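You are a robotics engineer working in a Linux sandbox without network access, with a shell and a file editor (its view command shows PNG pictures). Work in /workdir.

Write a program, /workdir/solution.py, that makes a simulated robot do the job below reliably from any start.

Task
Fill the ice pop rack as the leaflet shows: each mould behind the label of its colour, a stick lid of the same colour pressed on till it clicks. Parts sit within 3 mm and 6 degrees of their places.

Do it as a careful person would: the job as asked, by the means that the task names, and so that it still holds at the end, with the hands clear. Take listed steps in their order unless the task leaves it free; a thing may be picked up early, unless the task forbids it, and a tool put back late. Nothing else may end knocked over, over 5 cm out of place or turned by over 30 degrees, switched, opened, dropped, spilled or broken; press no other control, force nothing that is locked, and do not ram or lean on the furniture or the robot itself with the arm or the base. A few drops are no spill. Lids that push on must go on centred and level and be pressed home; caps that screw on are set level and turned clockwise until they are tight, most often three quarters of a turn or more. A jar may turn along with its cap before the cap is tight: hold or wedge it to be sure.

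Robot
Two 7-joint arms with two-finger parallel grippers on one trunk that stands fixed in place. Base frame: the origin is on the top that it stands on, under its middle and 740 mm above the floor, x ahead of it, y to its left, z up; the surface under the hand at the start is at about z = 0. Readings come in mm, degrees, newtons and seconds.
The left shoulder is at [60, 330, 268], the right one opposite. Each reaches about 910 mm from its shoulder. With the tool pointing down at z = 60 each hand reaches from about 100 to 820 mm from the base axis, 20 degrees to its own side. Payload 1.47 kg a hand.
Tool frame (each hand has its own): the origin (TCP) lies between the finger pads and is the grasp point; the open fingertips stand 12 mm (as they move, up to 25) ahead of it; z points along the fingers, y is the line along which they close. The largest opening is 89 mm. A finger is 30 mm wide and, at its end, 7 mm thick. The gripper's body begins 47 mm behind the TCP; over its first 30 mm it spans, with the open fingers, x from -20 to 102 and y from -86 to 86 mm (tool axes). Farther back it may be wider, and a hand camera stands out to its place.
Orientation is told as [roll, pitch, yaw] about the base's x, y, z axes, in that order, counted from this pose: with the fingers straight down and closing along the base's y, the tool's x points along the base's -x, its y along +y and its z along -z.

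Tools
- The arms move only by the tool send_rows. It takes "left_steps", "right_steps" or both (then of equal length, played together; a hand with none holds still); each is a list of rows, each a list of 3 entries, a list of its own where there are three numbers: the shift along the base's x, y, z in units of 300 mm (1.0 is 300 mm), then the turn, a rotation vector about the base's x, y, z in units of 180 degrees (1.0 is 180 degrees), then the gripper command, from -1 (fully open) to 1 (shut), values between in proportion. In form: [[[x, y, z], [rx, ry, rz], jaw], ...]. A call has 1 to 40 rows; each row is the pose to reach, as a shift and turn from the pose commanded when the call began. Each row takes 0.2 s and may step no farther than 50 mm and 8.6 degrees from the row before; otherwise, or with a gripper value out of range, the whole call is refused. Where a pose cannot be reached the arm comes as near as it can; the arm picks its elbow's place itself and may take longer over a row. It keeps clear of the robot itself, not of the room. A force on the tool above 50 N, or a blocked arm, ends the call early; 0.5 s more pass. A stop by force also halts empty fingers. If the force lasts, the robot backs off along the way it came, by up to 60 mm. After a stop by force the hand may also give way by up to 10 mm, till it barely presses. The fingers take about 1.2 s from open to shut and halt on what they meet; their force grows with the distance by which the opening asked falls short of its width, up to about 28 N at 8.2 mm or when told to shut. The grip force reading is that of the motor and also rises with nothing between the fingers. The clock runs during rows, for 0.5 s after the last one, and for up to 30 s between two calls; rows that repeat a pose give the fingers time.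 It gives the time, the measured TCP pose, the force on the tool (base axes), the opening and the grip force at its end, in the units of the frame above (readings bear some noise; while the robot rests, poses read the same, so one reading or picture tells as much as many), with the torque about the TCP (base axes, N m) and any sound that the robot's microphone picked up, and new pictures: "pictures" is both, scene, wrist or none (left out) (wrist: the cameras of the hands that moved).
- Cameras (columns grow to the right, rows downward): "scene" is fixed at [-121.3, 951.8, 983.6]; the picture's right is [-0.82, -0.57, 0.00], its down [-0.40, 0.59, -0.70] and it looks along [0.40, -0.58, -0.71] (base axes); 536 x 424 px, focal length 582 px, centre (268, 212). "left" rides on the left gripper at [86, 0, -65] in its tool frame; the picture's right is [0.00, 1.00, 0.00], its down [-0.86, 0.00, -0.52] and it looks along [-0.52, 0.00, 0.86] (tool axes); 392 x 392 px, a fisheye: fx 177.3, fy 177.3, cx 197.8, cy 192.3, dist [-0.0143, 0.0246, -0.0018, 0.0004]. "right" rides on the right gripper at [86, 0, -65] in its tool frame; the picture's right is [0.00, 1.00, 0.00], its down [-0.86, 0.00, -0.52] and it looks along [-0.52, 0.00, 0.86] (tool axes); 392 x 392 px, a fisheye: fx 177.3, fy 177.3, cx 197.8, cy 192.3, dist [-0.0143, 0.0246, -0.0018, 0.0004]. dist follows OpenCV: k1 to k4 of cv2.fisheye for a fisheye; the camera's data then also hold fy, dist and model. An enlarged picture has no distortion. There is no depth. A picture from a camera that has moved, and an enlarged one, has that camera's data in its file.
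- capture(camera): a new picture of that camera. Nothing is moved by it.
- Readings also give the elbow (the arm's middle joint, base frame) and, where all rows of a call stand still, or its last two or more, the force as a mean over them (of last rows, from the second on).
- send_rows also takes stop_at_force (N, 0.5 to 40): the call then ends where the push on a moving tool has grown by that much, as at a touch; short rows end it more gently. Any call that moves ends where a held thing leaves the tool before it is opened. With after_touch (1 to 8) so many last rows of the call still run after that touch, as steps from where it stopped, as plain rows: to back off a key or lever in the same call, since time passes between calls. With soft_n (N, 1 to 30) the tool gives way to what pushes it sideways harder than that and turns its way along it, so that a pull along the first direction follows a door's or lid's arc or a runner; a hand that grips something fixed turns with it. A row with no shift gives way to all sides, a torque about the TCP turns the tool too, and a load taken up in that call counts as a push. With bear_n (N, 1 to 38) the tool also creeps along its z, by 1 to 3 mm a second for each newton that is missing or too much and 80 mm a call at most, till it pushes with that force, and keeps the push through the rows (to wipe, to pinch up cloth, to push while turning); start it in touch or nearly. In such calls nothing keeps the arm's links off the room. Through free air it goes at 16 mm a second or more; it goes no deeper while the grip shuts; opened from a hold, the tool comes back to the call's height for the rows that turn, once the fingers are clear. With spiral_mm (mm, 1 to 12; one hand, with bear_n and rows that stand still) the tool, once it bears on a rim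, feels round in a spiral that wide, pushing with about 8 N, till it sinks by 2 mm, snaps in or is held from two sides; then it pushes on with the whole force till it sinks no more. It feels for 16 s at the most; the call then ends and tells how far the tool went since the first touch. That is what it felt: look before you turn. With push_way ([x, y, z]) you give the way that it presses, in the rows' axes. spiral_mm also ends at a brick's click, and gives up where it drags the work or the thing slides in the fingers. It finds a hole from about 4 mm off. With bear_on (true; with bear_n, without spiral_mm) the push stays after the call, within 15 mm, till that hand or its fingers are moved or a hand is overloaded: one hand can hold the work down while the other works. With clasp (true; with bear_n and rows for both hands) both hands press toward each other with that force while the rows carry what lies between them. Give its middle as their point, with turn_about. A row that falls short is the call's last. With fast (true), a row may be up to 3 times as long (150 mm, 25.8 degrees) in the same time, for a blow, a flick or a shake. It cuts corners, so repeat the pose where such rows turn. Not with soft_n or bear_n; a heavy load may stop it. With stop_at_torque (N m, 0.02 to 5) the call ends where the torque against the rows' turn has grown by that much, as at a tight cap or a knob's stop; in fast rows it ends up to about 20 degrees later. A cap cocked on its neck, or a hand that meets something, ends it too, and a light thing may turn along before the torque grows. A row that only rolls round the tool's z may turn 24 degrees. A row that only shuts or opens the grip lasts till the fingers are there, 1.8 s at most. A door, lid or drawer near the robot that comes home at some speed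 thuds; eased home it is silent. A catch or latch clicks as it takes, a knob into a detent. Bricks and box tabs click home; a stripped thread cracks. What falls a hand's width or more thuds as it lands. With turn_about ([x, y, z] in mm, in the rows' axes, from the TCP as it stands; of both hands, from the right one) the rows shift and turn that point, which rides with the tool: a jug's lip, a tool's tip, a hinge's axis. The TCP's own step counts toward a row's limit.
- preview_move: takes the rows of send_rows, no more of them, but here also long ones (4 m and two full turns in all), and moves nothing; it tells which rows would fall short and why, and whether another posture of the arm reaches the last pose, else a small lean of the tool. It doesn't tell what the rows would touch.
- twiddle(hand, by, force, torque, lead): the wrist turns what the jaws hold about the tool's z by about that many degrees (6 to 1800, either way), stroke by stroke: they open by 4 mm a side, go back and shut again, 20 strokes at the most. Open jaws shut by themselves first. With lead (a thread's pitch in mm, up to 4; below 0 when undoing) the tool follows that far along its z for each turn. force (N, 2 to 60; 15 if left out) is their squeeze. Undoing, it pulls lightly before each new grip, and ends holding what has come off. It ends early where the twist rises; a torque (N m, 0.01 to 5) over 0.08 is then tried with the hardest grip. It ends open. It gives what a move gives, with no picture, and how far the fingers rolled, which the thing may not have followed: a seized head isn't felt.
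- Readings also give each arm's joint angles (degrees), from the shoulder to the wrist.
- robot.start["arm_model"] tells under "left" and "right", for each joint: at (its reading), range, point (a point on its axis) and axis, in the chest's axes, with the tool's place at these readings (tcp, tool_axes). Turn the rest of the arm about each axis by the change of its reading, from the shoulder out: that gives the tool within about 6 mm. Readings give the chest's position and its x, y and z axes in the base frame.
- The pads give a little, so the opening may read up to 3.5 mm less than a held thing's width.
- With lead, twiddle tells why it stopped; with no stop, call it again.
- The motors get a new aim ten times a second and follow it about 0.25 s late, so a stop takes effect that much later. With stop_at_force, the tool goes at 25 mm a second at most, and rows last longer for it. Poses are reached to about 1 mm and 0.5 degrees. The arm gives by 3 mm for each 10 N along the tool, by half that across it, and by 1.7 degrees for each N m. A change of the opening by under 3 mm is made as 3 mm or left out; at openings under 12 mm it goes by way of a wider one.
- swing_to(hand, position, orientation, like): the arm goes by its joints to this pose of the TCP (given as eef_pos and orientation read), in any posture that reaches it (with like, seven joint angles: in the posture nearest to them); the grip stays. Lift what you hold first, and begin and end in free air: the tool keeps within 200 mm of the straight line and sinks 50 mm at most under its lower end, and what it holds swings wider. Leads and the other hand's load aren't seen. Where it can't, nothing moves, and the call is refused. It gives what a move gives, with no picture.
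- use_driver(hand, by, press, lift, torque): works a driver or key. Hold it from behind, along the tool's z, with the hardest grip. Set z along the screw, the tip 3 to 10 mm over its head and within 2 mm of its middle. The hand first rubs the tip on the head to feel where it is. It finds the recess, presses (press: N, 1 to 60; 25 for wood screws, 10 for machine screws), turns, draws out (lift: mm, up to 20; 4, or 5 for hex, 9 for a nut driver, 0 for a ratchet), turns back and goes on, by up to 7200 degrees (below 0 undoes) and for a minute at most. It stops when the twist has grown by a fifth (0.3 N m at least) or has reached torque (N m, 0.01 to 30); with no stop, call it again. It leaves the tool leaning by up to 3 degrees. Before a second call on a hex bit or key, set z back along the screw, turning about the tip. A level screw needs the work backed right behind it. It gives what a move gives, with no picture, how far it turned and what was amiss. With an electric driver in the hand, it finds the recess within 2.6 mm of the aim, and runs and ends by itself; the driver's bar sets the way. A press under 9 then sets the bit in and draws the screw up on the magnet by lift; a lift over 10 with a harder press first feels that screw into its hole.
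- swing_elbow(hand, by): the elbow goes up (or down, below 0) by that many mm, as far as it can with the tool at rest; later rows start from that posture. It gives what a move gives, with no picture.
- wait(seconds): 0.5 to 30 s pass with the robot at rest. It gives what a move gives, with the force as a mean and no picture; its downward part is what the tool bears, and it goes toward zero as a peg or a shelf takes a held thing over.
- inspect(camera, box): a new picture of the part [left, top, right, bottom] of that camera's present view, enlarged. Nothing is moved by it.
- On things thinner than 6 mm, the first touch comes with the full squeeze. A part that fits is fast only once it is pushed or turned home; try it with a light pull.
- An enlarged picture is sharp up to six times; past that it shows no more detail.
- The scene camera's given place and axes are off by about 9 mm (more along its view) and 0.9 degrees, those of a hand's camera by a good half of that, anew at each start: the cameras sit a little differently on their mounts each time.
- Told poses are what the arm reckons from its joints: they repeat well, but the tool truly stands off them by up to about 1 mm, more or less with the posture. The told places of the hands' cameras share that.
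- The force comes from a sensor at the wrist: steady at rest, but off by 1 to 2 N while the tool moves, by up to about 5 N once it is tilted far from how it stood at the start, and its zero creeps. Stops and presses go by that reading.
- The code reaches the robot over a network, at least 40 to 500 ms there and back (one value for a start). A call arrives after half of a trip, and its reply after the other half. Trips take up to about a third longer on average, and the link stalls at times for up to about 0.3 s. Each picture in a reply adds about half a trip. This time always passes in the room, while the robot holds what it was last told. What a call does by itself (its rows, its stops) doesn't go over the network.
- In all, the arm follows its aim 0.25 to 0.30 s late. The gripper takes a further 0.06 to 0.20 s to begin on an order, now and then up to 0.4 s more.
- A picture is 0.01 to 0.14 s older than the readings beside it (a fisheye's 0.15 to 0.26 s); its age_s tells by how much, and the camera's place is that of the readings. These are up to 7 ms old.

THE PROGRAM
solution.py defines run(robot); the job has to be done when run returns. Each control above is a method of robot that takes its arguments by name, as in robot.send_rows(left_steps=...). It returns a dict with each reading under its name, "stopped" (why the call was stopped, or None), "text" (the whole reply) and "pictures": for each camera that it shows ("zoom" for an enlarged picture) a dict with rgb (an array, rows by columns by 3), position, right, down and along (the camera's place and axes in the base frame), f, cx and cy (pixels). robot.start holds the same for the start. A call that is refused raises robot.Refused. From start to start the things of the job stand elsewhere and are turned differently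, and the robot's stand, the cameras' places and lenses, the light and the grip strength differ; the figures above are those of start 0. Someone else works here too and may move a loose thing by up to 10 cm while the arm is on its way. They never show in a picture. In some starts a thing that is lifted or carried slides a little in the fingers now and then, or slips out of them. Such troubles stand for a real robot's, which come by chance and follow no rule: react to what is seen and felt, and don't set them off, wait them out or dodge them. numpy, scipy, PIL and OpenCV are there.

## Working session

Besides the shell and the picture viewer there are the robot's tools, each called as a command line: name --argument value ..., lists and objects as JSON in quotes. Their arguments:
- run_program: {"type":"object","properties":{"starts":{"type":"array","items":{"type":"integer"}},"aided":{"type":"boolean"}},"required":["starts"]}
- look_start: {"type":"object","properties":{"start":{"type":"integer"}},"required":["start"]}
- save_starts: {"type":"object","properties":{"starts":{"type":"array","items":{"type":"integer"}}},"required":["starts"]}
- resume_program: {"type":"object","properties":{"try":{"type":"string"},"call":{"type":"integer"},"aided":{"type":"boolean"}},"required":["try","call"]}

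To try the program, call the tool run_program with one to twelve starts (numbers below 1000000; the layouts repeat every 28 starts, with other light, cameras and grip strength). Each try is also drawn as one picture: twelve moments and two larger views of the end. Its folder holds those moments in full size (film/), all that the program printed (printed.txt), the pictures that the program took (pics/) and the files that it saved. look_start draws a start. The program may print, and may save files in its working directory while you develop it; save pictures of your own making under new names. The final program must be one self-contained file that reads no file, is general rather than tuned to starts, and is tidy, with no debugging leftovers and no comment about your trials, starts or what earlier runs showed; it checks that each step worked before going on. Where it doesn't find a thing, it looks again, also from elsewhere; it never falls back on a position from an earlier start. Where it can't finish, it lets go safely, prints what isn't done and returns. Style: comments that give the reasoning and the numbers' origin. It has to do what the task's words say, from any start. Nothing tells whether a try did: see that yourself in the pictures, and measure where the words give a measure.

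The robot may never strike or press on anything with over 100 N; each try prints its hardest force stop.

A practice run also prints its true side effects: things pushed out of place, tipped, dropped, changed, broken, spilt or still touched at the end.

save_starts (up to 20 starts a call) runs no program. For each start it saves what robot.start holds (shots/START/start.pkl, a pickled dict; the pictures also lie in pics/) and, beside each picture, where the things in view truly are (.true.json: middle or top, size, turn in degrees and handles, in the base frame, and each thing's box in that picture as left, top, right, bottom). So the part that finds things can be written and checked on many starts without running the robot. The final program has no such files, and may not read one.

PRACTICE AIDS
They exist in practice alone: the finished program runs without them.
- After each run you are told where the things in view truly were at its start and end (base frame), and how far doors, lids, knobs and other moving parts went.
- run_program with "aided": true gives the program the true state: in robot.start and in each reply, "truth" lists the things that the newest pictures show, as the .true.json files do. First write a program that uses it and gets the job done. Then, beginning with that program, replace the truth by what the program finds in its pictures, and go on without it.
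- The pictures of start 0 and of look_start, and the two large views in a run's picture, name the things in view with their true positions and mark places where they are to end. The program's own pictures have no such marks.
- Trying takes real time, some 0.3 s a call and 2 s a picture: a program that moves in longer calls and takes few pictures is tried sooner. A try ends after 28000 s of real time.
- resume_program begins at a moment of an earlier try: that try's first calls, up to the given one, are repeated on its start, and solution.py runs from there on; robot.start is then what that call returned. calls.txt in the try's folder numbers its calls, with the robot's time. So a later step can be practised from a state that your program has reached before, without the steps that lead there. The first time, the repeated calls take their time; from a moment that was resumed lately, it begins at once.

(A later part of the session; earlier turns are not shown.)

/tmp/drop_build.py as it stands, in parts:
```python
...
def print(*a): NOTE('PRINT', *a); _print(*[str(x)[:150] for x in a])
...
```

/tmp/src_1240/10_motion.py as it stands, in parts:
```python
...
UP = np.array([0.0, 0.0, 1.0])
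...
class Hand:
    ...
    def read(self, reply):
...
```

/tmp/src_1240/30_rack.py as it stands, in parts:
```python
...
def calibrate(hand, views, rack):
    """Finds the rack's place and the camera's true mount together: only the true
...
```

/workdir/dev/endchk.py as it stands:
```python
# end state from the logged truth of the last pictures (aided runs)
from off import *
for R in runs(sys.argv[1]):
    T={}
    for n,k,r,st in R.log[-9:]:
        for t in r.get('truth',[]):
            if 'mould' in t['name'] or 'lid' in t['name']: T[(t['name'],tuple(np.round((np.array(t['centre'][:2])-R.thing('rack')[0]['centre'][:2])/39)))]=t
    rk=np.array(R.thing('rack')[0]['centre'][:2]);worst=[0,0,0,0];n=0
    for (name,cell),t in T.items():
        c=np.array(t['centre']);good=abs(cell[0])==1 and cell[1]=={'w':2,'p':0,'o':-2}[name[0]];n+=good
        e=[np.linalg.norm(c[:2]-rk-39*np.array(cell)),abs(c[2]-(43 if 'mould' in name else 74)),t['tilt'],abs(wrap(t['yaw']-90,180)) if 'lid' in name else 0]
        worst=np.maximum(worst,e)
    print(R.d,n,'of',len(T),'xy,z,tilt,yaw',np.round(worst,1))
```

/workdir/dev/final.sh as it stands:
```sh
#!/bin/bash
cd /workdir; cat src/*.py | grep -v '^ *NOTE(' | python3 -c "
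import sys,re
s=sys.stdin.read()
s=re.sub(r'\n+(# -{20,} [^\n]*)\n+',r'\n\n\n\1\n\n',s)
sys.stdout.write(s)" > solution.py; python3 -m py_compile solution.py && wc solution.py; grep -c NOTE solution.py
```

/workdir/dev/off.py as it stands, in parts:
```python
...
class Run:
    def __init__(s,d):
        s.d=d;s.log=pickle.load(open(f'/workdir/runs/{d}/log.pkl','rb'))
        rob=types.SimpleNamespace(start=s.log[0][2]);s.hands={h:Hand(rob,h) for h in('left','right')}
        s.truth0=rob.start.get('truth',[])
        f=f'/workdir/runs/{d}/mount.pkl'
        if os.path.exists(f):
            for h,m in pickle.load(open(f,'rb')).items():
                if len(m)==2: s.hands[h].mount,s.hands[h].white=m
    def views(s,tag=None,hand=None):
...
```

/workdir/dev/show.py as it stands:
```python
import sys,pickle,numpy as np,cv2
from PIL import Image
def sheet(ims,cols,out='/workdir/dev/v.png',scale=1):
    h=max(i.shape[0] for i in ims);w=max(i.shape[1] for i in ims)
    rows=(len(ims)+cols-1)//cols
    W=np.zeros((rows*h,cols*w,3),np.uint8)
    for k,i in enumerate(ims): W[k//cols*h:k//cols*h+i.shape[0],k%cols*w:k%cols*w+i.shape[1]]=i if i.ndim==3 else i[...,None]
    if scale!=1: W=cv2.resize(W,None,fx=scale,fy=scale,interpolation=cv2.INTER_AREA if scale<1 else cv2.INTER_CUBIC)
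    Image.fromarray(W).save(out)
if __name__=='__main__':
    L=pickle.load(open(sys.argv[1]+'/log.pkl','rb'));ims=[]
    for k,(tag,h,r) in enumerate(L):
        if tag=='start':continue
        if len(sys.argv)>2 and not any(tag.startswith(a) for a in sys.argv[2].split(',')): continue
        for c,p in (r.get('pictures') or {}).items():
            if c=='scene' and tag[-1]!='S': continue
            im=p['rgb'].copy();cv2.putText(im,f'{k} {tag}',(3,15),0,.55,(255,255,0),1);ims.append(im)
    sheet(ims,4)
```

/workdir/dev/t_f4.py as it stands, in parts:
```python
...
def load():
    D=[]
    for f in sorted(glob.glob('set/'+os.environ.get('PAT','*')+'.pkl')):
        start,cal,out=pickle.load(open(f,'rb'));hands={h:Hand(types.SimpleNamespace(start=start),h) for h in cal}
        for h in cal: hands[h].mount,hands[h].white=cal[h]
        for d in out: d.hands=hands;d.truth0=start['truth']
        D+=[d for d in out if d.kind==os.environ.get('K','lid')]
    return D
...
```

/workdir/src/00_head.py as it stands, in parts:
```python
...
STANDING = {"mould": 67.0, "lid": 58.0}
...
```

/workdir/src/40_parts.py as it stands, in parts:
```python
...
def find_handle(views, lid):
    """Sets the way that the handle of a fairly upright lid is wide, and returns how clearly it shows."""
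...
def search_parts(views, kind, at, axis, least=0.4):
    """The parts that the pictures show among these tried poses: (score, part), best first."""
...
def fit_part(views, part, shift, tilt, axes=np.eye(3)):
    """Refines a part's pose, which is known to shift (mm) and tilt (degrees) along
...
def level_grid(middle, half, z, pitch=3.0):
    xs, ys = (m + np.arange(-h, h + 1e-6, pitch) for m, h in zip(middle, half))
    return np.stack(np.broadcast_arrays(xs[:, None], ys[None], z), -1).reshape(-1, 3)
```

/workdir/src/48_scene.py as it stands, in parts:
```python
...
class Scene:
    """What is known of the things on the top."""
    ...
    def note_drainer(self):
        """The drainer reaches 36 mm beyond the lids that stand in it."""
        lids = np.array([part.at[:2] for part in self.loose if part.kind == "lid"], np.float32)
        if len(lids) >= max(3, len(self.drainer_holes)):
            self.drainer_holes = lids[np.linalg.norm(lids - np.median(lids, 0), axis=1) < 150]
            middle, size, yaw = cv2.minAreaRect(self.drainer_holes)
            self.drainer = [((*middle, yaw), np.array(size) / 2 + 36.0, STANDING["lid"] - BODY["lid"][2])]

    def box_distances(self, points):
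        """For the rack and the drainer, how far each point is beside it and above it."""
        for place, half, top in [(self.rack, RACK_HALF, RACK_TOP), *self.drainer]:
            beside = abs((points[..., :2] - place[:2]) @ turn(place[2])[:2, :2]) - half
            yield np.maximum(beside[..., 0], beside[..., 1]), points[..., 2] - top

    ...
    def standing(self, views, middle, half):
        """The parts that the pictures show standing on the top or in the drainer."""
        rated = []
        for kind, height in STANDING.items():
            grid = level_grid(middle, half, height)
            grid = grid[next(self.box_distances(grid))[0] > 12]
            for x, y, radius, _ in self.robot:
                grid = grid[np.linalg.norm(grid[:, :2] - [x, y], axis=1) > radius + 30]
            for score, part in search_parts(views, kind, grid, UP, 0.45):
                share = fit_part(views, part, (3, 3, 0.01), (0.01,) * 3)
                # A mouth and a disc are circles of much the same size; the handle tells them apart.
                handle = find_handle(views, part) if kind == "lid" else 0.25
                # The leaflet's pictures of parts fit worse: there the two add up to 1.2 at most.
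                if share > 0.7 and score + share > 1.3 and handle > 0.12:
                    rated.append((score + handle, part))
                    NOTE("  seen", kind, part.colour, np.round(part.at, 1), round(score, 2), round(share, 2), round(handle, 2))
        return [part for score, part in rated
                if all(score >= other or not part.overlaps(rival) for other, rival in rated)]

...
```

```bash
cd /workdir; for s in 90 91 92 93; do echo == $s; grep "PRINT\|measured\| lay \|gap\|grasp\|seen mould" runs/028_start$s/notes.txt | cut -c1-120 | grep -B3 -A7 "PRINT the.*\(isn't\|apart\|stopped in\|can't\)" | head -60; done; cd dev; OMP_NUM_THREADS=1 timeout 200 python3 endchk.py '028_*'
```

```text
== 90
#24   seen mould orange [366.1 269.6  67. ] 0.92 0.92 0.25
#24   seen mould white [458.3 226.6  67. ] 0.84 0.91 0.25
#25 grasp the white mould [458.3 226.6  73.1  95.7   0. ]
#27 PRINT the white mould isn't between the fingers
#41   seen mould orange [365.2 269.2  67. ] 0.91 0.96 0.25
#41   seen mould white [530.5 221.6  67. ] 0.89 0.99 0.25
#44   seen mould orange [366.8 269.1  67. ] 0.93 1.0 0.25
#44   seen mould orange [245.  239.8  67. ] 0.85 0.94 0.25
#44   seen mould purple [308.9 139.9  67. ] 0.83 0.99 0.25
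#44   seen mould white [531.6 221.   67. ] 0.81 0.97 0.25
#44   seen mould purple [186.5  51.4  67. ] 0.81 0.97 0.25
--
#282 measured the orange mould [281.8 -94.1 112.8] [ 0.19 -0.87  0.45] 0.69
#284 grasp the orange mould [ 275.4  -65.   111.1 -167.6    0. ]
#287 gap 72.4
#287 PRINT the fingers are 72.4 mm apart and don't hold the orange mould
#305 measured the orange mould [281.7 -94.1 112.5] [ 0.2  -0.86  0.46] 0.69
#307 grasp the orange mould [282.8 -98.8 116.  -77.1  55. ]
#310 gap 40.7
#311 lay [ 350.3 -459.6   73.1 -114.1   -7.4] [-0. -0.  1.]
#323 measured the orange mould [ 349.6 -461.2   65.6] [-0. -0.  1.] 0.74
#325 grasp the orange mould [ 349.6 -461.2   71.7 -105.4    0. ]
#329 gap 41.0
--
#493 measured the orange lid [ 266.9 -214.3   29.1] [-0.72 -0.12 -0.68] 0.67
#495 grasp the orange lid [ 280.  -209.2   65.9  174.3   40. ]
#499 gap 0.0
#499 PRINT the orange lid isn't where it seems to be
#530 measured the orange lid [ 305.3 -119.7  127.8] [-0.01  0.26  0.96] 0.35
#549 measured the orange lid [ 270.1 -128.4   81.1] [ 0.5  -0.07  0.86] 0.31
#564 measured the orange lid [ 268.5 -122.9   80.6] [-0.03 -0.37  0.93] 0.35
#627 PRINT no loose orange lid is to be seen
#633 grasp the purple lid [ 317.3 -316.    85.9 -102.     0. ]
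#636 gap 7.2
#655 grasp the white lid [ 302.  -380.    85.9 -105.     0. ]
== 91
#53 measured the white mould [435.6 345.7  18.3] [0.72 0.69 0.06] 0.66
#60 measured the white mould [436.  345.3  20.2] [0.73 0.69 0.06] 0.66
#62 grasp the white mould [421.1 331.2  35.8  43.4   0. ]
#64 PRINT the left hand stopped: stopped in row 6 (left hand): the force on the tool changed by as much as was asked; th
#82 measured the white mould [435.6 345.8  20.3] [0.72 0.69 0.07] 0.65
#84 grasp the white mould [420.8 331.7  35.9 223.5   0. ]
#87 gap 39.9
#88 lay [346.1 259.8  37.5 260.2   0.4] [0.17 0.98 0.07]
#100 measured the white mould [349.5 280.2  20.5] [0.17 0.98 0.08] 0.68
#102 grasp the white mould [343.9 247.3  31.3 170.3   0. ]
#105 gap 64.8
--
#154   seen mould purple [203.7 208.2  67. ] 0.87 0.99 0.25
#154   seen mould purple [278.7 177.7  67. ] 0.77 0.81 0.25
#155 grasp the purple mould [278.7 177.7  73.1  87.9   0. ]
#157 PRINT the purple mould isn't between the fingers
#170   seen mould purple [286.1 240.7  67. ] 0.9 0.96 0.25
#170   seen mould purple [204.3 208.2  67. ] 0.88 0.98 0.25
#170   seen mould orange [198.5 290.5  67. ] 0.83 0.96 0.25
#173   seen mould orange [446.7 366.4  67. ] 0.94 0.96 0.25
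#173   seen mould orange [198.8 289.3  67. ] 0.9 0.99 0.25
#173   seen mould purple [204.6 207.3  67. ] 0.89 0.96 0.25
#173   seen mould purple [286.1 239.7  67. ] 0.81 0.96 0.25
== 92
#115   seen mould orange [319.5 202.6  67. ] 0.9 0.94 0.25
#115   seen mould purple [259.8 162.3  67. ] 0.82 0.83 0.25
#116 grasp the purple mould [259.8 162.3  73.1  76.8   0. ]
#118 PRINT the purple mould isn't between the fingers
#132   seen mould orange [319.6 201.5  67. ] 0.92 0.89 0.25
#132   seen mould purple [331.4 145.1  67. ] 0.87 0.9 0.25
#135   seen mould purple [433.7  88.1  67. ] 0.86 0.8 0.25
#135   seen mould orange [266.8 283.8  67. ] 0.85 0.89 0.25
#135   seen mould purple [331.9 144.3  67. ] 0.84 0.84 0.25
#135   seen mould orange [321. 200.  67.] 0.72 0.93 0.25
#135   seen mould white [143.2 262.2  67. ] 0.58 0.81 0.25
--
#306 grasp the orange mould [158.6 254.3  30.8 269.6  55. ]
#309 gap 67.3
#310 lay [351.3 156.5  48.6 184.2   0. ] [-0.07  1.    0.  ]
#311 PRINT the left hand stopped: stopped in row 6 (left hand): the force on the tool changed by as much as was asked; t
#331 measured the orange mould [121.  270.2  19. ] [-1.    0.08  0.04] 0.68
#334 grasp the orange mould [157.7 265.3  33.1 160.2 -25. ]
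#337 gap 39.1
#338 lay [347.3 226.8  35.8 274.2 -26.7] [ 0.07 -0.99  0.07]
#350 measured the orange mould [350.7 188.3  18.6] [ 0.11 -0.99  0.05] 0.68
#352 grasp the orange mould [347.  221.6  30.4 186.3   0. ]
#355 gap 65.7
== 93
#46   seen mould orange [390.1 384.1  67. ] 0.75 0.83 0.25
#52 measured the white mould [433.5 392.3  21.2] [0.19 0.98 0.07] 0.71
#59 measured the white mould [433.4 392.2  21.3] [0.18 0.98 0.07] 0.7
#65 PRINT the right hand can't look at [427. 359.]
#81 measured the white mould [433.2 392.4  21.2] [0.18 0.98 0.07] 0.69
#88 PRINT the right hand can't look at [427. 360.]
#104 measured the white mould [433.4 392.2  21.1] [0.19 0.98 0.07] 0.69
#111 PRINT the right hand can't look at [427. 359.]
#125   seen mould orange [289.7 433.9  67. ] 0.94 1.0 0.25
#125   seen mould white [185.5 399.3  67. ] 0.68 0.85 0.25
#126 grasp the white mould [187.  400.   72.2 204.9 -15. ]
#129 gap 41.5
#141   seen mould orange [389.5 385.7  67. ] 0.87 0.96 0.25
#141   seen mould purple [417.9 292.8  67. ] 0.82 0.9 0.25
#142 grasp the purple mould [417.9 292.8  73.1  96.7   0. ]
--
#262 measured the orange mould [ 304.3 -114.4   51. ] [-0.1   0.05 -0.99] 0.42
#264 grasp the orange mould [ 304.8 -111.9   87.1 -236.2   55. ]
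#267 gap 6.8
#267 PRINT the fingers are 6.8 mm apart and don't hold the orange mould
#285 measured the orange mould [ 305.3 -113.2   49.5] [-0.09  0.08 -0.99] 0.42
#287 grasp the orange mould [ 305.6 -113.5   91.   -40.7  -40. ]
#291 gap 7.1
#291 PRINT the orange mould isn't where it seems to be
#306   seen mould orange [288.6 435.6  67. ] 0.94 0.99 0.25
#306   seen mould orange [391.4 385.2  67. ] 0.87 0.93 0.25
#307 grasp the orange mould [391.4 385.2  73.1  87.8   0. ]
#310 gap 41.5
#326 measured the white mould [433.4 392.5  21.5] [0.18 0.98 0.06] 0.71
#328 grasp the white mould [425.1 360.   32.7 169.6  10. ]
#331 gap 65.7
028_start90 12 of 12 xy,z,tilt,yaw [1. 0. 0. 0.]
028_start91 12 of 12 xy,z,tilt,yaw [1. 0. 0. 2.]
028_start92 12 of 12 xy,z,tilt,yaw [1. 0. 0. 1.]
028_start93 12 of 12 xy,z,tilt,yaw [1. 0. 0. 1.]
```

```bash
cd /workdir && grep -v "rack \[\|held \[" runs/028_start93/notes.txt | cut -c1-170 | sed -n '1,30p;60,125p'
```

```text
#3 rack search 0.82 [306. 104.   0.]
#10   seen mould orange [391.2 384.2  67. ] 0.93 0.97 0.25
#10   seen mould orange [289.7 433.6  67. ] 0.92 0.97 0.25
#10   seen mould purple [418.3 292.6  67. ] 0.92 1.0 0.25
#10   seen mould white [488.6 283.2  67. ] 0.82 0.99 0.25
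#10   seen mould purple [218.9 264.4  67. ] 0.78 0.95 0.25
#10   seen mould white [187.6 398.9  67. ] 0.67 0.89 0.25
#18   seen mould orange [ 306.4 -114.    67. ] 0.51 1.0 0.25
#18   seen mould white [ 377.7 -102.1   67. ] 0.49 1.0 0.25
#18   seen lid purple [ 399.7 -231.1   58. ] 0.92 1.0 0.42
#18   seen lid orange [ 389.5 -166.9   58. ] 0.91 1.0 0.33
#18   seen lid purple [ 315.5 -178.7   58. ] 0.89 0.98 0.17
#18   seen lid white [ 379.2 -102.6   58. ] 0.84 1.0 0.48
#18   seen lid white [ 325.6 -243.1   58. ] 0.83 1.0 0.49
#18 labels ['white', 'purple', 'orange'] [((352.4151611328125, -172.81802368164062, 9.009535789489746), array([ 73.53142929, 101.1938324 ]), 53.7)]
#22   seen mould orange [390.3 385.9  67. ] 0.87 0.98 0.25
#22   seen mould white [486.6 283.7  67. ] 0.78 0.92 0.25
#22   seen mould purple [416.9 292.9  67. ] 0.75 0.89 0.25
#22   seen lid purple [401.4 301.   58. ] 0.58 0.74 0.25
#23 grasp the white mould [486.6 283.7  73.1 131.8   0. ]
#26 gap 41.5
#29 PRINT the left hand stopped: INJECTED the held thing left the tool
#46   seen mould orange [287.9 433.5  67. ] 0.88 0.96 0.25
#46   seen mould purple [417.7 292.2  67. ] 0.78 0.95 0.25
#46   seen mould orange [390.1 384.1  67. ] 0.75 0.83 0.25
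#46 strays mould white [487. 284.] [(np.float64(0.64), [432.0, 392.0, 19.0], 91), (np.float64(0.43), [394.0, 179.0, 22.0], 107), (np.float64(0.42), [350.0, 176.0, 47.0], 
#52 strays mould white [427. 359.] [(np.float64(0.71), [434.0, 393.0, 22.0], 86)]
#52 measured the white mould [433.5 392.3  21.2] [0.19 0.98 0.07] 0.71
#59 strays mould white [427. 359.] [(np.float64(0.7), [434.0, 393.0, 21.0], 87)]
#59 measured the white mould [433.4 392.2  21.3] [0.18 0.98 0.07] 0.7
#185 lay [355.  266.5  32.7 110.2  10.1] [-0.34  0.94  0.07]
#188    t=500.6 ['_move', 'lay_down'] stopped in row 11 (left hand): the force on the tool changed by as muc 
#188 touch -3.5 [0.1 0.4 0.9] 40.3
#197 strays mould purple [361. 249.] [(np.float64(0.65), [341.0, 311.0, 22.0], 85)]
#197 measured the purple mould [341.  310.5  19.8] [-0.34  0.94  0.05] 0.65
#199 grasp the purple mould [352.4 279.   31.7 200.1   0. ]
#202 gap 65.1
#203 lay [346.5 426.7  34.  174.1   0. ] [0.1  0.99 0.  ]
#206    t=544.2 ['_move', 'lay_down'] stopped in row 11 (left hand): the force on the tool changed by as muc 
#206 touch -2.4 [ 0.4 -0.1  0.4] 65.1
#215 strays mould purple [347. 426.] [(np.float64(0.61), [351.0, 462.0, 23.0], 82)]
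#215 measured the purple mould [350.8 460.9  21.1] [0.09 0.99 0.07] 0.61
#217 grasp the purple mould [351.8 471.6  30.6  84.6  55. ]
#221 gap 40.9
#222 lay [320.4 330.9  78.4  92.2 -31.1] [0. 0. 1.]
#225    t=601.0 ['_move', 'lay_down'] stopped in row 11 (left hand): the force on the tool changed by as muc 
#225 touch 0.3 [-0.4  0.2  0.7] 40.9
#234 strays mould purple [320. 340.] [(np.float64(0.71), [322.0, 339.0, 66.0], 1)]
#234 measured the purple mould [321.7 339.8  67.2] [0. 0. 1.] 0.71
#236 grasp the purple mould [321.7 339.8  73.3  86.4   0. ]
#240 gap 41.2
#247 touch -6.6 [ 0.3 -0.2 -0.4] 38.4
#249 in place mould 1 1 purple 0.95 0.88 [ 0.2 -0.1  0. ]
#253   seen lid orange [ 304.8 -114.4   58. ] 0.87 0.96 0.65
#253   seen lid purple [ 315.1 -177.8   58. ] 0.7 0.96 0.78
#253   seen lid white [ 379.9 -103.5   58. ] 0.68 0.85 0.61
#253   seen lid orange [ 388.9 -166.    58. ] 0.64 1.0 0.52
#256   seen mould orange [ 305.5 -113.4   67. ] 0.51 1.0 0.25
#256   seen mould purple [ 398.4 -233.2   67. ] 0.5 0.88 0.25
#256   seen mould white [ 376.6 -101.8   67. ] 0.45 1.0 0.25
#256   seen lid orange [ 388.6 -166.4   58. ] 0.93 1.0 0.43
#256   seen lid purple [ 399.3 -230.8   58. ] 0.91 1.0 0.38
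#256   seen lid purple [ 314.8 -178.1   58. ] 0.9 1.0 0.24
#256   seen lid white [ 325.2 -242.6   58. ] 0.86 1.0 0.45
#256   seen lid white [ 378.3 -102.    58. ] 0.81 1.0 0.44
#262 strays mould orange [ 306. -114.] [(np.float64(0.42), [304.0, -114.0, 51.0], 174), (np.float64(0.33), [301.0, -102.0, 89.0], 17)]
#262 measured the orange mould [ 304.3 -114.4   51. ] [-0.1   0.05 -0.99] 0.42
#264 grasp the orange mould [ 304.8 -111.9   87.1 -236.2   55. ]
#267 gap 6.8
#267 PRINT the fingers are 6.8 mm apart and don't hold the orange mould
#285 strays mould orange [ 308. -116.] [(np.float64(0.42), [306.0, -112.0, 51.0], 174), (np.float64(0.34), [314.0, -120.0, 87.0], 11)]
#285 measured the orange mould [ 305.3 -113.2   49.5] [-0.09  0.08 -0.99] 0.42
#287 grasp the orange mould [ 305.6 -113.5   91.   -40.7  -40. ]
#291 gap 7.1
#291 PRINT the orange mould isn't where it seems to be
#306   seen mould orange [288.6 435.6  67. ] 0.94 0.99 0.25
#306   seen mould orange [391.4 385.2  67. ] 0.87 0.93 0.25
#307 grasp the orange mould [391.4 385.2  73.1  87.8   0. ]
#310 gap 41.5
#317    t=837.8 ['_move', 'insert'] stopped in row 9 (left hand): the force on the tool changed by as much 
#317 touch 1.1 [0.5 0.  0.6] 41.5
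#319 in place mould 2 1 orange 0.92 0.83 [-0.6 -0.6  0. ]
#326 strays mould white [427. 359.] [(np.float64(0.71), [434.0, 393.0, 22.0], 87)]
#326 measured the white mould [433.4 392.5  21.5] [0.18 0.98 0.06] 0.71
#328 grasp the white mould [425.1 360.   32.7 169.6  10. ]
#331 gap 65.7
#332 lay [350.9 306.5  34.4 182.    0. ] [-0.03  1.    0.  ]
#335    t=883.0 ['_move', 'lay_down'] stopped in row 11 (left hand): the force on the tool changed by as muc 
#335 touch -0.3 [0.3 0.4 1. ] 65.7
#344 strays mould white [350. 306.] [(np.float64(0.67), [341.0, 342.0, 24.0], 84), (np.float64(0.22), [349.0, 294.0, 17.0], 108)]
#344 measured the white mould [341.2 341.4  22.4] [-0.05  1.    0.09] 0.67
#346 grasp the white mould [341.3 340.5  36.3  92.6  30. ]
#349 gap 41.9
#350 lay [348.9 353.8  66.9 272.  -55. ] [ 0. -0.  1.]
#354    t=937.0 ['_move', 'lay_down'] stopped in row 11 (left hand): the force on the tool changed by as muc 
#354 touch 0.8 [0.8 0.1 0.4] 41.9
```

```bash
cd /workdir && grep -v "rack \[\|held \[" runs/028_start90/notes.txt | cut -c1-200 | awk -F'[# ]' '$2>=420'
```

```text
#433   seen lid purple [ 312.5 -316.4   58. ] 0.83 1.0 0.48
#433 strays lid orange [ 285. -162.] [(np.float64(0.69), [267.0, -215.0, 28.0], 133), (np.float64(0.33), [303.0, -130.0, 126.0], 17), (np.float64(0.32), [270.0, -125.0, 78.0], 29)]
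#439 strays lid orange [ 268. -215.] [(np.float64(0.66), [267.0, -215.0, 28.0], 134)]
#439 measured the orange lid [ 267.4 -215.    28. ] [-0.71 -0.12 -0.69] 0.66
#446 strays lid orange [ 269. -215.] [(np.float64(0.65), [268.0, -216.0, 28.0], 132)]
#446 measured the orange lid [ 267.9 -215.5   27.9] [-0.73 -0.13 -0.67] 0.65
#457 strays lid orange [ 269. -215.] [(np.float64(0.68), [267.0, -214.0, 28.0], 132)]
#457 measured the orange lid [ 266.9 -214.3   27.8] [-0.73 -0.13 -0.67] 0.68
#463 PRINT there is no way to take the orange lid
#480 strays lid orange [ 268. -214.] [(np.float64(0.66), [267.0, -215.0, 28.0], 132), (np.float64(0.33), [284.0, -210.0, 69.0], 150)]
#480 measured the orange lid [ 267.3 -215.1   27.7] [-0.73 -0.11 -0.67] 0.66
#493 strays lid orange [ 269. -215.] [(np.float64(0.67), [267.0, -214.0, 29.0], 133)]
#493 measured the orange lid [ 266.9 -214.3   29.1] [-0.72 -0.12 -0.68] 0.67
#495 grasp the orange lid [ 280.  -209.2   65.9  174.3   40. ]
#499 gap 0.0
#499 PRINT the orange lid isn't where it seems to be
#518   seen lid purple [ 317.4 -316.1   58. ] 0.89 1.0 0.67
#518   seen lid white [ 302.4 -380.2   58. ] 0.81 1.0 0.54
#518 strays lid orange [ 280. -209.] [(np.float64(0.38), [274.0, -146.0, 81.0], 23), (np.float64(0.32), [299.0, -136.0, 120.0], 32)]
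#524   seen lid purple [ 317.4 -315.6   58. ] 0.86 1.0 0.53
#524   seen lid white [ 302.3 -378.8   58. ] 0.78 1.0 0.61
#524 strays lid orange [ 370. -300.] [(np.float64(0.58), [288.0, -145.0, 82.0], 48)]
#530 strays lid orange [ 286. -144.] [(np.float64(0.35), [305.0, -120.0, 128.0], 15), (np.float64(0.34), [272.0, -122.0, 81.0], 30), (np.float64(0.3), [281.0, -145.0, 96.0], 117)]
#530 measured the orange lid [ 305.3 -119.7  127.8] [-0.01  0.26  0.96] 0.35
#537 strays lid orange [ 370. -100.] [(np.float64(0.42), [286.0, -205.0, 37.0], 142), (np.float64(0.42), [280.0, -122.0, 78.0], 20)]
#543 strays lid orange [ 288. -205.] []
#549 strays lid orange [ 279. -122.] [(np.float64(0.31), [270.0, -128.0, 81.0], 30), (np.float64(0.29), [300.0, -103.0, 134.0], 16), (np.float64(0.25), [274.0, -159.0, 61.0], 118)]
#549 measured the orange lid [ 270.1 -128.4   81.1] [ 0.5  -0.07  0.86] 0.31
#557   seen lid purple [ 317.5 -316.5   58. ] 0.83 0.95 0.46
#557   seen lid white [ 302.7 -380.1   58. ] 0.82 0.96 0.49
#557 strays lid orange [ 160. -300.] [(np.float64(0.47), [264.0, -145.0, 86.0], 18), (np.float64(0.33), [288.0, -210.0, 46.0], 161)]
#564 strays lid orange [ 264. -144.] [(np.float64(0.35), [269.0, -123.0, 81.0], 22), (np.float64(0.32), [268.0, -193.0, 23.0], 69), (np.float64(0.25), [299.0, -121.0, 126.0], 16)]
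#564 measured the orange lid [ 268.5 -122.9   80.6] [-0.03 -0.37  0.93] 0.35
#570 strays lid orange [ 160. -100.] [(np.float64(0.39), [256.0, -130.0, 79.0], 31)]
#576   seen lid white [ 302.3 -378.4   58. ] 0.74 1.0 0.6
#576   seen lid purple [ 317.9 -316.6   58. ] 0.74 0.96 0.49
#576 strays lid orange [ 370. -500.] []
#584   seen lid white [ 303.1 -378.9   58. ] 0.76 0.86 0.43
#584   seen lid purple [ 317.1 -316.9   58. ] 0.56 0.88 0.44
#584 strays lid orange [ 160. -500.] []
#592 strays lid orange [370. 100.] []
#598 strays lid orange [160. 100.] []
#604 strays lid orange [370. 300.] []
#612 strays lid orange [160. 300.] []
#619 strays lid orange [370. 500.] []
#627 strays lid orange [160. 500.] []
#627 PRINT no loose orange lid is to be seen
#632   seen lid purple [ 317.3 -316.    58. ] 0.85 0.94 0.65
#632   seen lid white [ 301.9 -380.9   58. ] 0.76 0.91 0.77
#633 grasp the purple lid [ 317.3 -316.    85.9 -102.     0. ]
#636 gap 7.2
#643    t=1656.8 ['_move', 'insert'] stopped in row 8 (right hand): the force on the tool changed by as muc 
#643 touch 1.5 [ 0.4 -0.1  1.9] 6.8
#648    t=1665.1 ['_move', 'press'] None snap
#648 pressed [-2.3  -2.76 18.35] snap [1.1 1.5 8.5]
#651 in place lid 4 1 purple 0.86 0.79 [-0.7 -0.2 -0. ]
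#654   seen lid white [ 302. -380.   58.] 0.83 0.9 0.58
#655 grasp the white lid [ 302.  -380.    85.9 -105.     0. ]
#658 gap 7.2
#665    t=1696.9 ['_move', 'insert'] stopped in row 8 (right hand): the force on the tool changed by as muc 
#665 touch 0.9 [ 0.7 -0.2  2. ] 6.8
#672    t=1708.6 ['_move', 'press'] None snap
#672 pressed [-2.1  -2.47 24.35] snap [ 2.   3.5 12.3]
#675 in place lid 3 1 white 0.59 0.69 [ 0.3 -0.7  0. ]
#681 strays lid orange [ 280. -209.] [(np.float64(0.65), [265.0, -210.0, 17.0], 115), (np.float64(0.37), [274.0, -146.0, 78.0], 24), (np.float64(0.33), [304.0, -140.0, 129.0], 30)]
#687 strays lid orange [ 267. -210.] [(np.float64(0.6), [267.0, -210.0, 19.0], 115)]
#687 measured the orange lid [ 266.6 -209.6   18.9] [-0.87 -0.26 -0.42] 0.6
#694 strays lid orange [ 268. -209.] [(np.float64(0.62), [266.0, -210.0, 19.0], 116), (np.float64(0.37), [289.0, -206.0, 53.0], 151)]
#694 measured the orange lid [ 266.5 -210.    19. ] [-0.86 -0.24 -0.44] 0.62
#696 grasp the orange lid [ 263.2 -200.6   55.6  -74.2  -15. ]
#700 gap 11.9
#701 lay [200.   22.4  64.1 -21.9   0. ] [-0.37 -0.93  0.  ]
#704    t=1805.8 ['_move', 'lay_down'] stopped in row 11 (right hand): the force on the tool changed by as mu 
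#704 touch -4.4 [ 0.7 -0.1  1.6] 11.9
#714 strays lid orange [202.  23.] [(np.float64(0.65), [200.0, 13.0, 19.0], 118)]
#714 measured the orange lid [200.   12.5  19.2] [-0.34 -0.81 -0.47] 0.65
#716 grasp the orange lid [193.4  14.   56.5 156.9  10. ]
#719 gap 13.0
#720 lay [383.1 189.9  63.3 126.4   0. ] [-0.8  -0.59  0.  ]
#723    t=1866.1 ['_move', 'lay_down'] stopped in row 11 (left hand): the force on the tool changed by as muc 
#723 touch -3.4 [-0.2 -0.5  0.5] 11.9
#732 strays lid orange [382. 192.] [(np.float64(0.68), [372.0, 188.0, 21.0], 119)]
#732 measured the orange lid [372.2 187.9  21.2] [-0.66 -0.58 -0.48] 0.68
#734 grasp the orange lid [390.2 203.6  42.6 221.1  50. ]
#737 gap 11.9
#738 lay [336.6 161.5  31.5  64.3  -2.5] [0.4  0.82 0.41]
#741 touch -5.6 [ 0.2 -0.8  0.2] 11.9
#750 strays lid orange [349. 189.] [(np.float64(0.62), [359.0, 185.0, 20.0], 72)]
#750 measured the orange lid [359.  185.3  20.3] [0.57 0.77 0.3 ] 0.62
#752 grasp the orange lid [375.9 208.2  35.8  53.7  20. ]
#756 gap 19.1
#757 lay [375.2 246.4  41.  101.   13.4] [-0.18  0.9   0.41]
#760    t=1966.1 ['_move', 'lay_down'] stopped in row 10 (left hand): the force on the tool changed by as muc 
#760 touch 2.2 [ 0.2 -0.5  0.3] 19.1
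#769 strays lid orange [381. 218.] [(np.float64(0.58), [381.0, 219.0, 23.0], 71)]
#769 measured the orange lid [380.9 219.5  22.7] [-0.21  0.92  0.33] 0.58
#771 grasp the orange lid [374.  250.7  36.  102.6  55. ]
#774 gap 18.7
#781    t=2025.3 ['_move', 'insert'] stopped in row 8 (left hand): the force on the tool changed by as much 
#781 touch 2.4 [ 0.1 -0.3  1.5] 18.7
#791 strays lid orange [ 272. -127.] [(np.float64(0.82), [272.0, -129.0, 84.0], 1), (np.float64(0.31), [297.0, -110.0, 128.0], 22)]
#791 measured the orange lid [ 271.5 -128.1   83. ] [-0. -0.  1.] 0.82
#793 grasp the orange lid [ 271.5 -128.1  110.8 -144.     0. ]
#796 gap 7.2
#803    t=2086.4 ['_move', 'insert'] stopped in row 8 (right hand): the force on the tool changed by as muc 
#803 touch 2.1 [ 0.4 -1.2  2.6] 6.8
#806    t=2091.4 ['_move', 'press'] None snap
#806 pressed [-1.95 -1.83 13.54] snap [0.5 1.4 4.4]
#809 in place lid 5 1 orange 0.88 0.96 [-0.2 -0.4 -0. ]
#815 in place lid 0 3 white 0.77 0.88 [-0.   0.1  2.3]
#815 in place lid 1 3 purple 0.82 0.9 [0.  0.4 1.4]
#815 in place lid 2 3 orange 0.81 1.0 [ 0.5 -0.1  2.3]
#815 in place lid 3 3 white 0.65 0.94 [ 0.2 -0.7  1.7]
#815 in place lid 4 3 purple 0.79 0.81 [-0.8  0.   1.1]
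#815 in place lid 5 3 orange 0.73 0.92 [ 0.4 -0.5  1.4]
#816 PRINT all done: six moulds are in place with their lids clicked on
```

```bash
cd /workdir/dev && cat t_st.py | head -50; ls ../runs | sed 's/_start.*//' | uniq -c | tail -12; ls ../runs/024_start69 ../runs/028_start93
```

```text
from off import *
import off
from multiprocessing import Pool
off.NOTE=lambda *a:None;cv2.setNumThreads(1)
if os.environ.get('OLD'): exec(open('/tmp/40_mouth.py').read(),off.__dict__)
def one(name):
    R=Run(name);rk=R.thing('rack')[0]['centre'];out=[];S=Scene(list(R.hands.values()));S.labels=list(COLOURS)
    for h,H in R.hands.items():
        H.mount=np.zeros(6);H.white=np.zeros(3)
        S.rack=calibrate(H,R.views('study_rack',h)[:4],np.array([rk[0]+5.,rk[1]-4,1.]));out.append(('rack',*(S.rack-[rk[0],rk[1],0]),0))
        V=R.views('survey',h)[:3];seen=S.standing(V,(330,270*H.side),(290,350));kind='mould' if h=='left' else 'lid'
        for c,a,t in true_parts(R.truth0,kind):
            p=Part(kind,c,a).among(seen);out.append(('survey '+kind,*(p.at-a),0) if p else ('miss survey',0,0,0,0))
        out+=[('extra',0,0,0,0)]*(len([p for p in seen if p.kind==kind])-6)
    for v in R.views('aim_at,let_go'):
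        if 'look_round' in v.st or 'survey' in v.st: continue
        kind='mould' if v.gap>45 else 'lid';T=[x for x in true_parts(v.truth,kind) if np.linalg.norm(x[1][:2]-v.tcp[:2])<60]
        if not T: continue
        c,a,t=min(T,key=lambda x:np.linalg.norm(x[1][:2]-v.tcp[:2]))
        if t['tilt']>2: continue
        if 'let_go' in v.st:
            if 'insert' not in v.st: continue
            n=min(range(6),key=lambda n:np.linalg.norm(S.home(kind,n)-a));out.append((('ok ' if S.in_place([v],kind,n) else 'NOT ok ')+kind,0,0,0,0))
        else:
            p=Part(kind,c,a).among(S.standing([v],a[:2],(40,40)));out.append(('near '+kind,*(p.at-a),wrap(p.yaw-t['yaw']-90,180) if kind=='lid' else 0) if p else ('miss near',0,0,0,0))
    return out
with Pool(2) as P: O=sum(P.map(one,[os.path.basename(d) for p in sys.argv[1:] for d in sorted(glob.glob('/workdir/runs/'+p))],1),[])
for k in sorted({o[0] for o in O}):
    e=np.array([o[1:] for o in O if o[0]==k]);print(k,len(e),*(['mean',e.mean(0)[:2].round(1),'sd',e.std(0)[:2].round(1),'max',abs(e).max(0)[:3].round(1)] if e.any() else []),end=' | ')
print()
      1 017
      1 018
      6 019
      3 020
      4 021
      1 022
     12 023
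     12 024
      6 025
      6 026
      3 027
      4 028
../runs/024_start69:
calls.txt
film
film.png
log.pkl
mount.pkl
notes.txt
pics
printed.txt
solution.py

../runs/028_start93:
calls.txt
film
film.png
log.pkl
notes.txt
pics
printed.txt
solution.py
```

```bash
cd /workdir/dev && cat > t_sv.py <<'E'
from off import *
import off,re
from multiprocessing import Pool
off.NOTE=lambda *a:None;cv2.setNumThreads(1)
def one(name):
    try:
        R=Run(name);S=Scene(list(R.hands.values()));out=[]
        rk=np.array(re.findall(r'rack search \S+ \[([^\]]*)\]',open(f'/workdir/runs/{name}/notes.txt').read())[0].split(),float)
        for h,H in R.hands.items():
            H.mount=np.zeros(6);H.white=np.zeros(3)
            S.rack=calibrate(H,R.views('study_rack',h)[:4],rk)
            V=R.views('survey',h)[:3]
            for kind,height in STANDING.items():
                grid=level_grid((330,270*H.side),(290,350),height);grid=grid[next(S.box_distances(grid))[0]>12]
                for x,y,radius,_ in S.robot: grid=grid[np.linalg.norm(grid[:,:2]-[x,y],axis=1)>radius+30]
                for score,part in search_parts(V,kind,grid,UP,0.45):
                    share=fit_part(V,part,(3,3,0.01),(0.01,)*3);handle=find_handle(V,part) if kind=='lid' else 0.25
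                    out.append((name,h,kind,part.colour,*part.at[:2],score,share,handle,part.at[1]>S.rack[1]))
        return out
    except Exception as e:
        print(name,repr(e));return []
with Pool(2) as P: O=sum(P.map(one,[os.path.basename(d) for p in sys.argv[1:] for d in sorted(glob.glob('/workdir/runs/'+p)) if os.path.exists(d+'/log.pkl')],1),[])
pickle.dump(O,open('survey.pkl','wb'));print(len(O))
E
OMP_NUM_THREADS=1 timeout 560 python3 t_sv.py '019_*' '02[0-8]_*'
```

```text
1175
```

```bash
cd /workdir/dev && cat > /tmp/q.py <<'E'
import pickle,numpy as np,collections
O=pickle.load(open('survey.pkl','rb'))
by=collections.defaultdict(list)
for o in O: by[o[0],o[1]].append(o)
G=collections.defaultdict(list)
for (name,h),L in by.items():
    want='mould' if h=='left' else 'lid'
    T=sorted([o for o in L if o[2]==want and o[9]==(h=='left')],key=lambda o:-o[6]-o[7])[:6]
    if len(T)<6: print('few',name,h)
    for o in L:
        if o in T: G['true '+want].append(o)
        elif any(np.hypot(o[4]-t[4],o[5]-t[5])<30 for t in T): G[f'{o[2]} on {want}'].append(o)
        elif o[9]!=(h=='left'): G[f'other side {o[2]} by {h}'].append(o)
        else: G['free '+o[2]].append(o)
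for k,L in sorted(G.items()):
    A=np.array([o[6:9] for o in L],float);ok=(A[:,1]>0.7)&(A[:,0]+A[:,1]>1.3)
    print(k,len(L),'pass',ok.sum(),'score',np.percentile(A[:,0],[0,5,50,95,100]).round(2),'share',np.percentile(A[:,1],[0,5,50,100]).round(2),'handle',np.percentile(A[:,2],[0,5,50,100]).round(2))
    if 'true' not in k: print('     ',sorted([tuple(np.round(a,2).tolist()) for a in A[ok]])[-5:])
print(sorted([(round(o[8],2),round(o[6],2),o[0]) for o in G['true lid']])[:10])
print(sorted([(round(o[6],2),round(o[7],2),o[0],o[3]) for o in G['true mould']])[:10])
print(sorted([(round(o[6],2),round(o[7],2),o[0],o[3]) for o in G['true lid']])[:6])
E
python3 /tmp/q.py | sed 's/np.float64//g; s/np.float32//g'
```

```text
free lid 7 pass 0 score [0.45 0.46 0.48 0.49 0.5 ] share [0.5  0.53 0.71 0.74] handle [0.1  0.11 0.2  0.28]
      []
free mould 49 pass 0 score [0.45 0.46 0.52 0.62 0.63] share [0.35 0.39 0.49 0.74] handle [0.25 0.25 0.25 0.25]
      []
lid on mould 315 pass 283 score [0.45 0.54 0.65 0.76 0.82] share [0.5  0.67 0.88 1.  ] handle [-0.31 -0.23 -0.08  0.24]
      [(0.79, 0.85, -0.11), (0.8, 0.71, -0.12), (0.8, 0.88, -0.17), (0.82, 1.0, -0.16), (0.82, 1.0, -0.05)]
mould on lid 148 pass 70 score [0.45 0.45 0.5  0.6  0.65] share [0.44 0.52 0.76 1.  ] handle [0.25 0.25 0.25 0.25]
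      [(0.61, 0.9, 0.25), (0.62, 0.78, 0.25), (0.62, 0.95, 0.25), (0.63, 0.99, 0.25), (0.65, 0.78, 0.25)]
other side lid by left 4 pass 4 score [0.48 0.48 0.52 0.55 0.56] share [0.88 0.88 0.94 0.96] handle [0.57 0.57 0.59 0.63]
      [(0.48, 0.88, 0.58), (0.5, 0.96, 0.57), (0.54, 0.94, 0.59), (0.56, 0.94, 0.63)]
other side lid by right 3 pass 1 score [0.55 0.56 0.6  0.61 0.61] share [0.48 0.49 0.62 0.71] handle [-0.29 -0.28 -0.19 -0.18]
      [(0.61, 0.71, -0.19)]
other side mould by left 10 pass 0 score [0.45 0.45 0.52 0.56 0.56] share [0.34 0.4  0.55 0.76] handle [0.25 0.25 0.25 0.25]
      []
other side mould by right 3 pass 3 score [0.81 0.81 0.84 0.87 0.88] share [0.97 0.97 0.97 1.  ] handle [0.25 0.25 0.25 0.25]
      [(0.81, 0.97, 0.25), (0.84, 0.97, 0.25), (0.88, 1.0, 0.25)]
true lid 318 pass 318 score [0.63 0.74 0.86 0.93 0.95] share [0.85 0.94 1.   1.  ] handle [0.09 0.27 0.51 0.74]
true mould 318 pass 318 score [0.5  0.63 0.84 0.93 0.95] share [0.74 0.84 0.95 1.  ] handle [0.25 0.25 0.25 0.25]
[((0.09), (0.9), '028_start93'), ((0.17), (0.9), '028_start93'), ((0.19), (0.84), '024_start57'), ((0.2), (0.89), '019_start37'), ((0.2), (0.95), '023_start56'), ((0.21), (0.91), '024_start65'), ((0.21), (0.94), '026_start84'), ((0.22), (0.82), '027_start84'), ((0.23), (0.88), '024_start65'), ((0.24), (0.9), '019_start37')]
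[((0.5), (0.87), '024_start57', 'white'), ((0.51), (0.88), '023_start71', 'white'), ((0.53), (0.88), '022_start140', 'white'), ((0.56), (0.84), '023_start55', 'white'), ((0.57), (0.74), '028_start92', 'white'), ((0.58), (0.76), '024_start65', 'white'), ((0.58), (0.83), '023_start56', 'white'), ((0.58), (0.84), '024_start70', 'white'), ((0.58), (0.84), '026_start84', 'white'), ((0.59), (0.84), '027_start84', 'white')]
[((0.63), (0.88), '023_start73', 'white'), ((0.67), (0.88), '023_start73', 'white'), ((0.69), (0.85), '024_start59', 'white'), ((0.7), (0.9), '019_start31', 'white'), ((0.7), (0.92), '026_start88', 'white'), ((0.71), (0.94), '023_start60', 'white')]
```

```bash
cd /workdir/dev && cat > /tmp/q2.py <<'E'
exec(open('/tmp/q.py').read().split('for k,L in sorted')[0])
def rival(t,L):
    r=[o for o in L if o[0]==t[0] and o[1]==t[1] and np.hypot(o[4]-t[4],o[5]-t[5])<30 and o[7]>0.7 and o[6]+o[7]>1.3]
    return max(r,key=lambda o:o[6]+o[8]) if r else None
f=lambda x:round(float(x),2)
for w in (1,1.5,2):
    # x = lid score + w*handle - mould score
    a=sorted((f(r[6]+w*r[8]-t[6]),f(r[6]),f(r[8]),f(t[6]),t[3]) for t in G['true mould'] for r in [rival(t,G['lid on mould'])] if r)
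    b=sorted((f(t[6]+w*t[8]-r[6]),f(t[6]),f(t[8]),f(r[6]),t[3]) for t in G['true lid'] for r in [rival(t,G['mould on lid'])] if r)
    print(w,'mould',a[-4:],'\n   lid',b[:4])
print(sorted((f(o[8]),f(o[6]),f(o[7])) for o in G['lid on mould'] if o[7]>0.7 and o[6]+o[7]>1.3)[-8:])
E
python3 /tmp/q2.py
```

```text
1 mould [(0.04, 0.64, 0.19, 0.79, 'orange'), (0.04, 0.65, 0.06, 0.67, 'white'), (0.05, 0.58, 0.24, 0.77, 'purple'), (0.11, 0.65, 0.21, 0.75, 'purple')] 
   lid [(0.48, 0.9, 0.09, 0.51, 'orange'), (0.49, 0.84, 0.19, 0.53, 'white'), (0.54, 0.8, 0.3, 0.56, 'white'), (0.57, 0.9, 0.24, 0.57, 'orange')]
1.5 mould [(0.14, 0.55, 0.23, 0.75, 'purple'), (0.14, 0.64, 0.19, 0.79, 'orange'), (0.17, 0.58, 0.24, 0.77, 'purple'), (0.22, 0.65, 0.21, 0.75, 'purple')] 
   lid [(0.53, 0.9, 0.09, 0.51, 'orange'), (0.59, 0.84, 0.19, 0.53, 'white'), (0.69, 0.8, 0.3, 0.56, 'white'), (0.69, 0.9, 0.24, 0.57, 'orange')]
2 mould [(0.23, 0.64, 0.19, 0.79, 'orange'), (0.26, 0.55, 0.23, 0.75, 'purple'), (0.29, 0.58, 0.24, 0.77, 'purple'), (0.32, 0.65, 0.21, 0.75, 'purple')] 
   lid [(0.58, 0.9, 0.09, 0.51, 'orange'), (0.68, 0.84, 0.19, 0.53, 'white'), (0.81, 0.88, 0.23, 0.52, 'orange'), (0.81, 0.9, 0.24, 0.57, 'orange')]
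[(0.16, 0.65, 0.77), (0.18, 0.63, 1.0), (0.19, 0.64, 0.83), (0.19, 0.66, 1.0), (0.21, 0.57, 1.0), (0.21, 0.65, 0.79), (0.23, 0.55, 0.85), (0.24, 0.58, 1.0)]
```

```bash
cd /workdir && python3 - <<'E'
f='src/48_scene.py';s=open(f).read()
a='''                if share > 0.7 and score + share > 1.3 and handle > 0.12:
'''
b='''                # A handle that is seen on edge hardly shows; then the disc has to be very clear.
                if share > 0.7 and score + share > 1.3 and (handle > 0.12 or score + handle > 0.85):
'''
assert s.count(a)==1;open(f,'w').write(s.replace(a,b))
E
cp -r src /tmp/src_1720; bash dev/final.sh; awk 'length>120' solution.py; grep -n -i "start [0-9]\|trial\|debug\|earlier\|INJECT\|truth\|open(" solution.py; python3 - <<'E'
import ast,builtins
src=open('/workdir/solution.py').read();t=ast.parse(src)
defs={n.name for n in ast.walk(t) if isinstance(n,(ast.FunctionDef,ast.ClassDef))}|{x.id for n in t.body if isinstance(n,ast.Assign) for tt in n.targets for x in ast.walk(tt) if isinstance(x,ast.Name)}
used={n.id for n in ast.walk(t) if isinstance(n,ast.Name) and isinstance(n.ctx,ast.Load)}|{n.attr for n in ast.walk(t) if isinstance(n,ast.Attribute)}
print('unused',defs-used)
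stored={n.id for n in ast.walk(t) if isinstance(n,ast.Name) and isinstance(n.ctx,ast.Store)}|{a.arg for n in ast.walk(t) if isinstance(n,ast.arguments) for a in n.args+n.kwonlyargs+[x for x in (n.vararg,n.kwarg) if x]}
print('undefined',{n.id for n in ast.walk(t) if isinstance(n,ast.Name)}-stored-defs-set(dir(builtins)))
E
```

```text
 1579 10673 82453 solution.py
0
unused {'run', '__str__', '__init__'}
undefined {'collections', 'Rotation', 'np', 'itertools', 'cv2', 'least_squares'}
```

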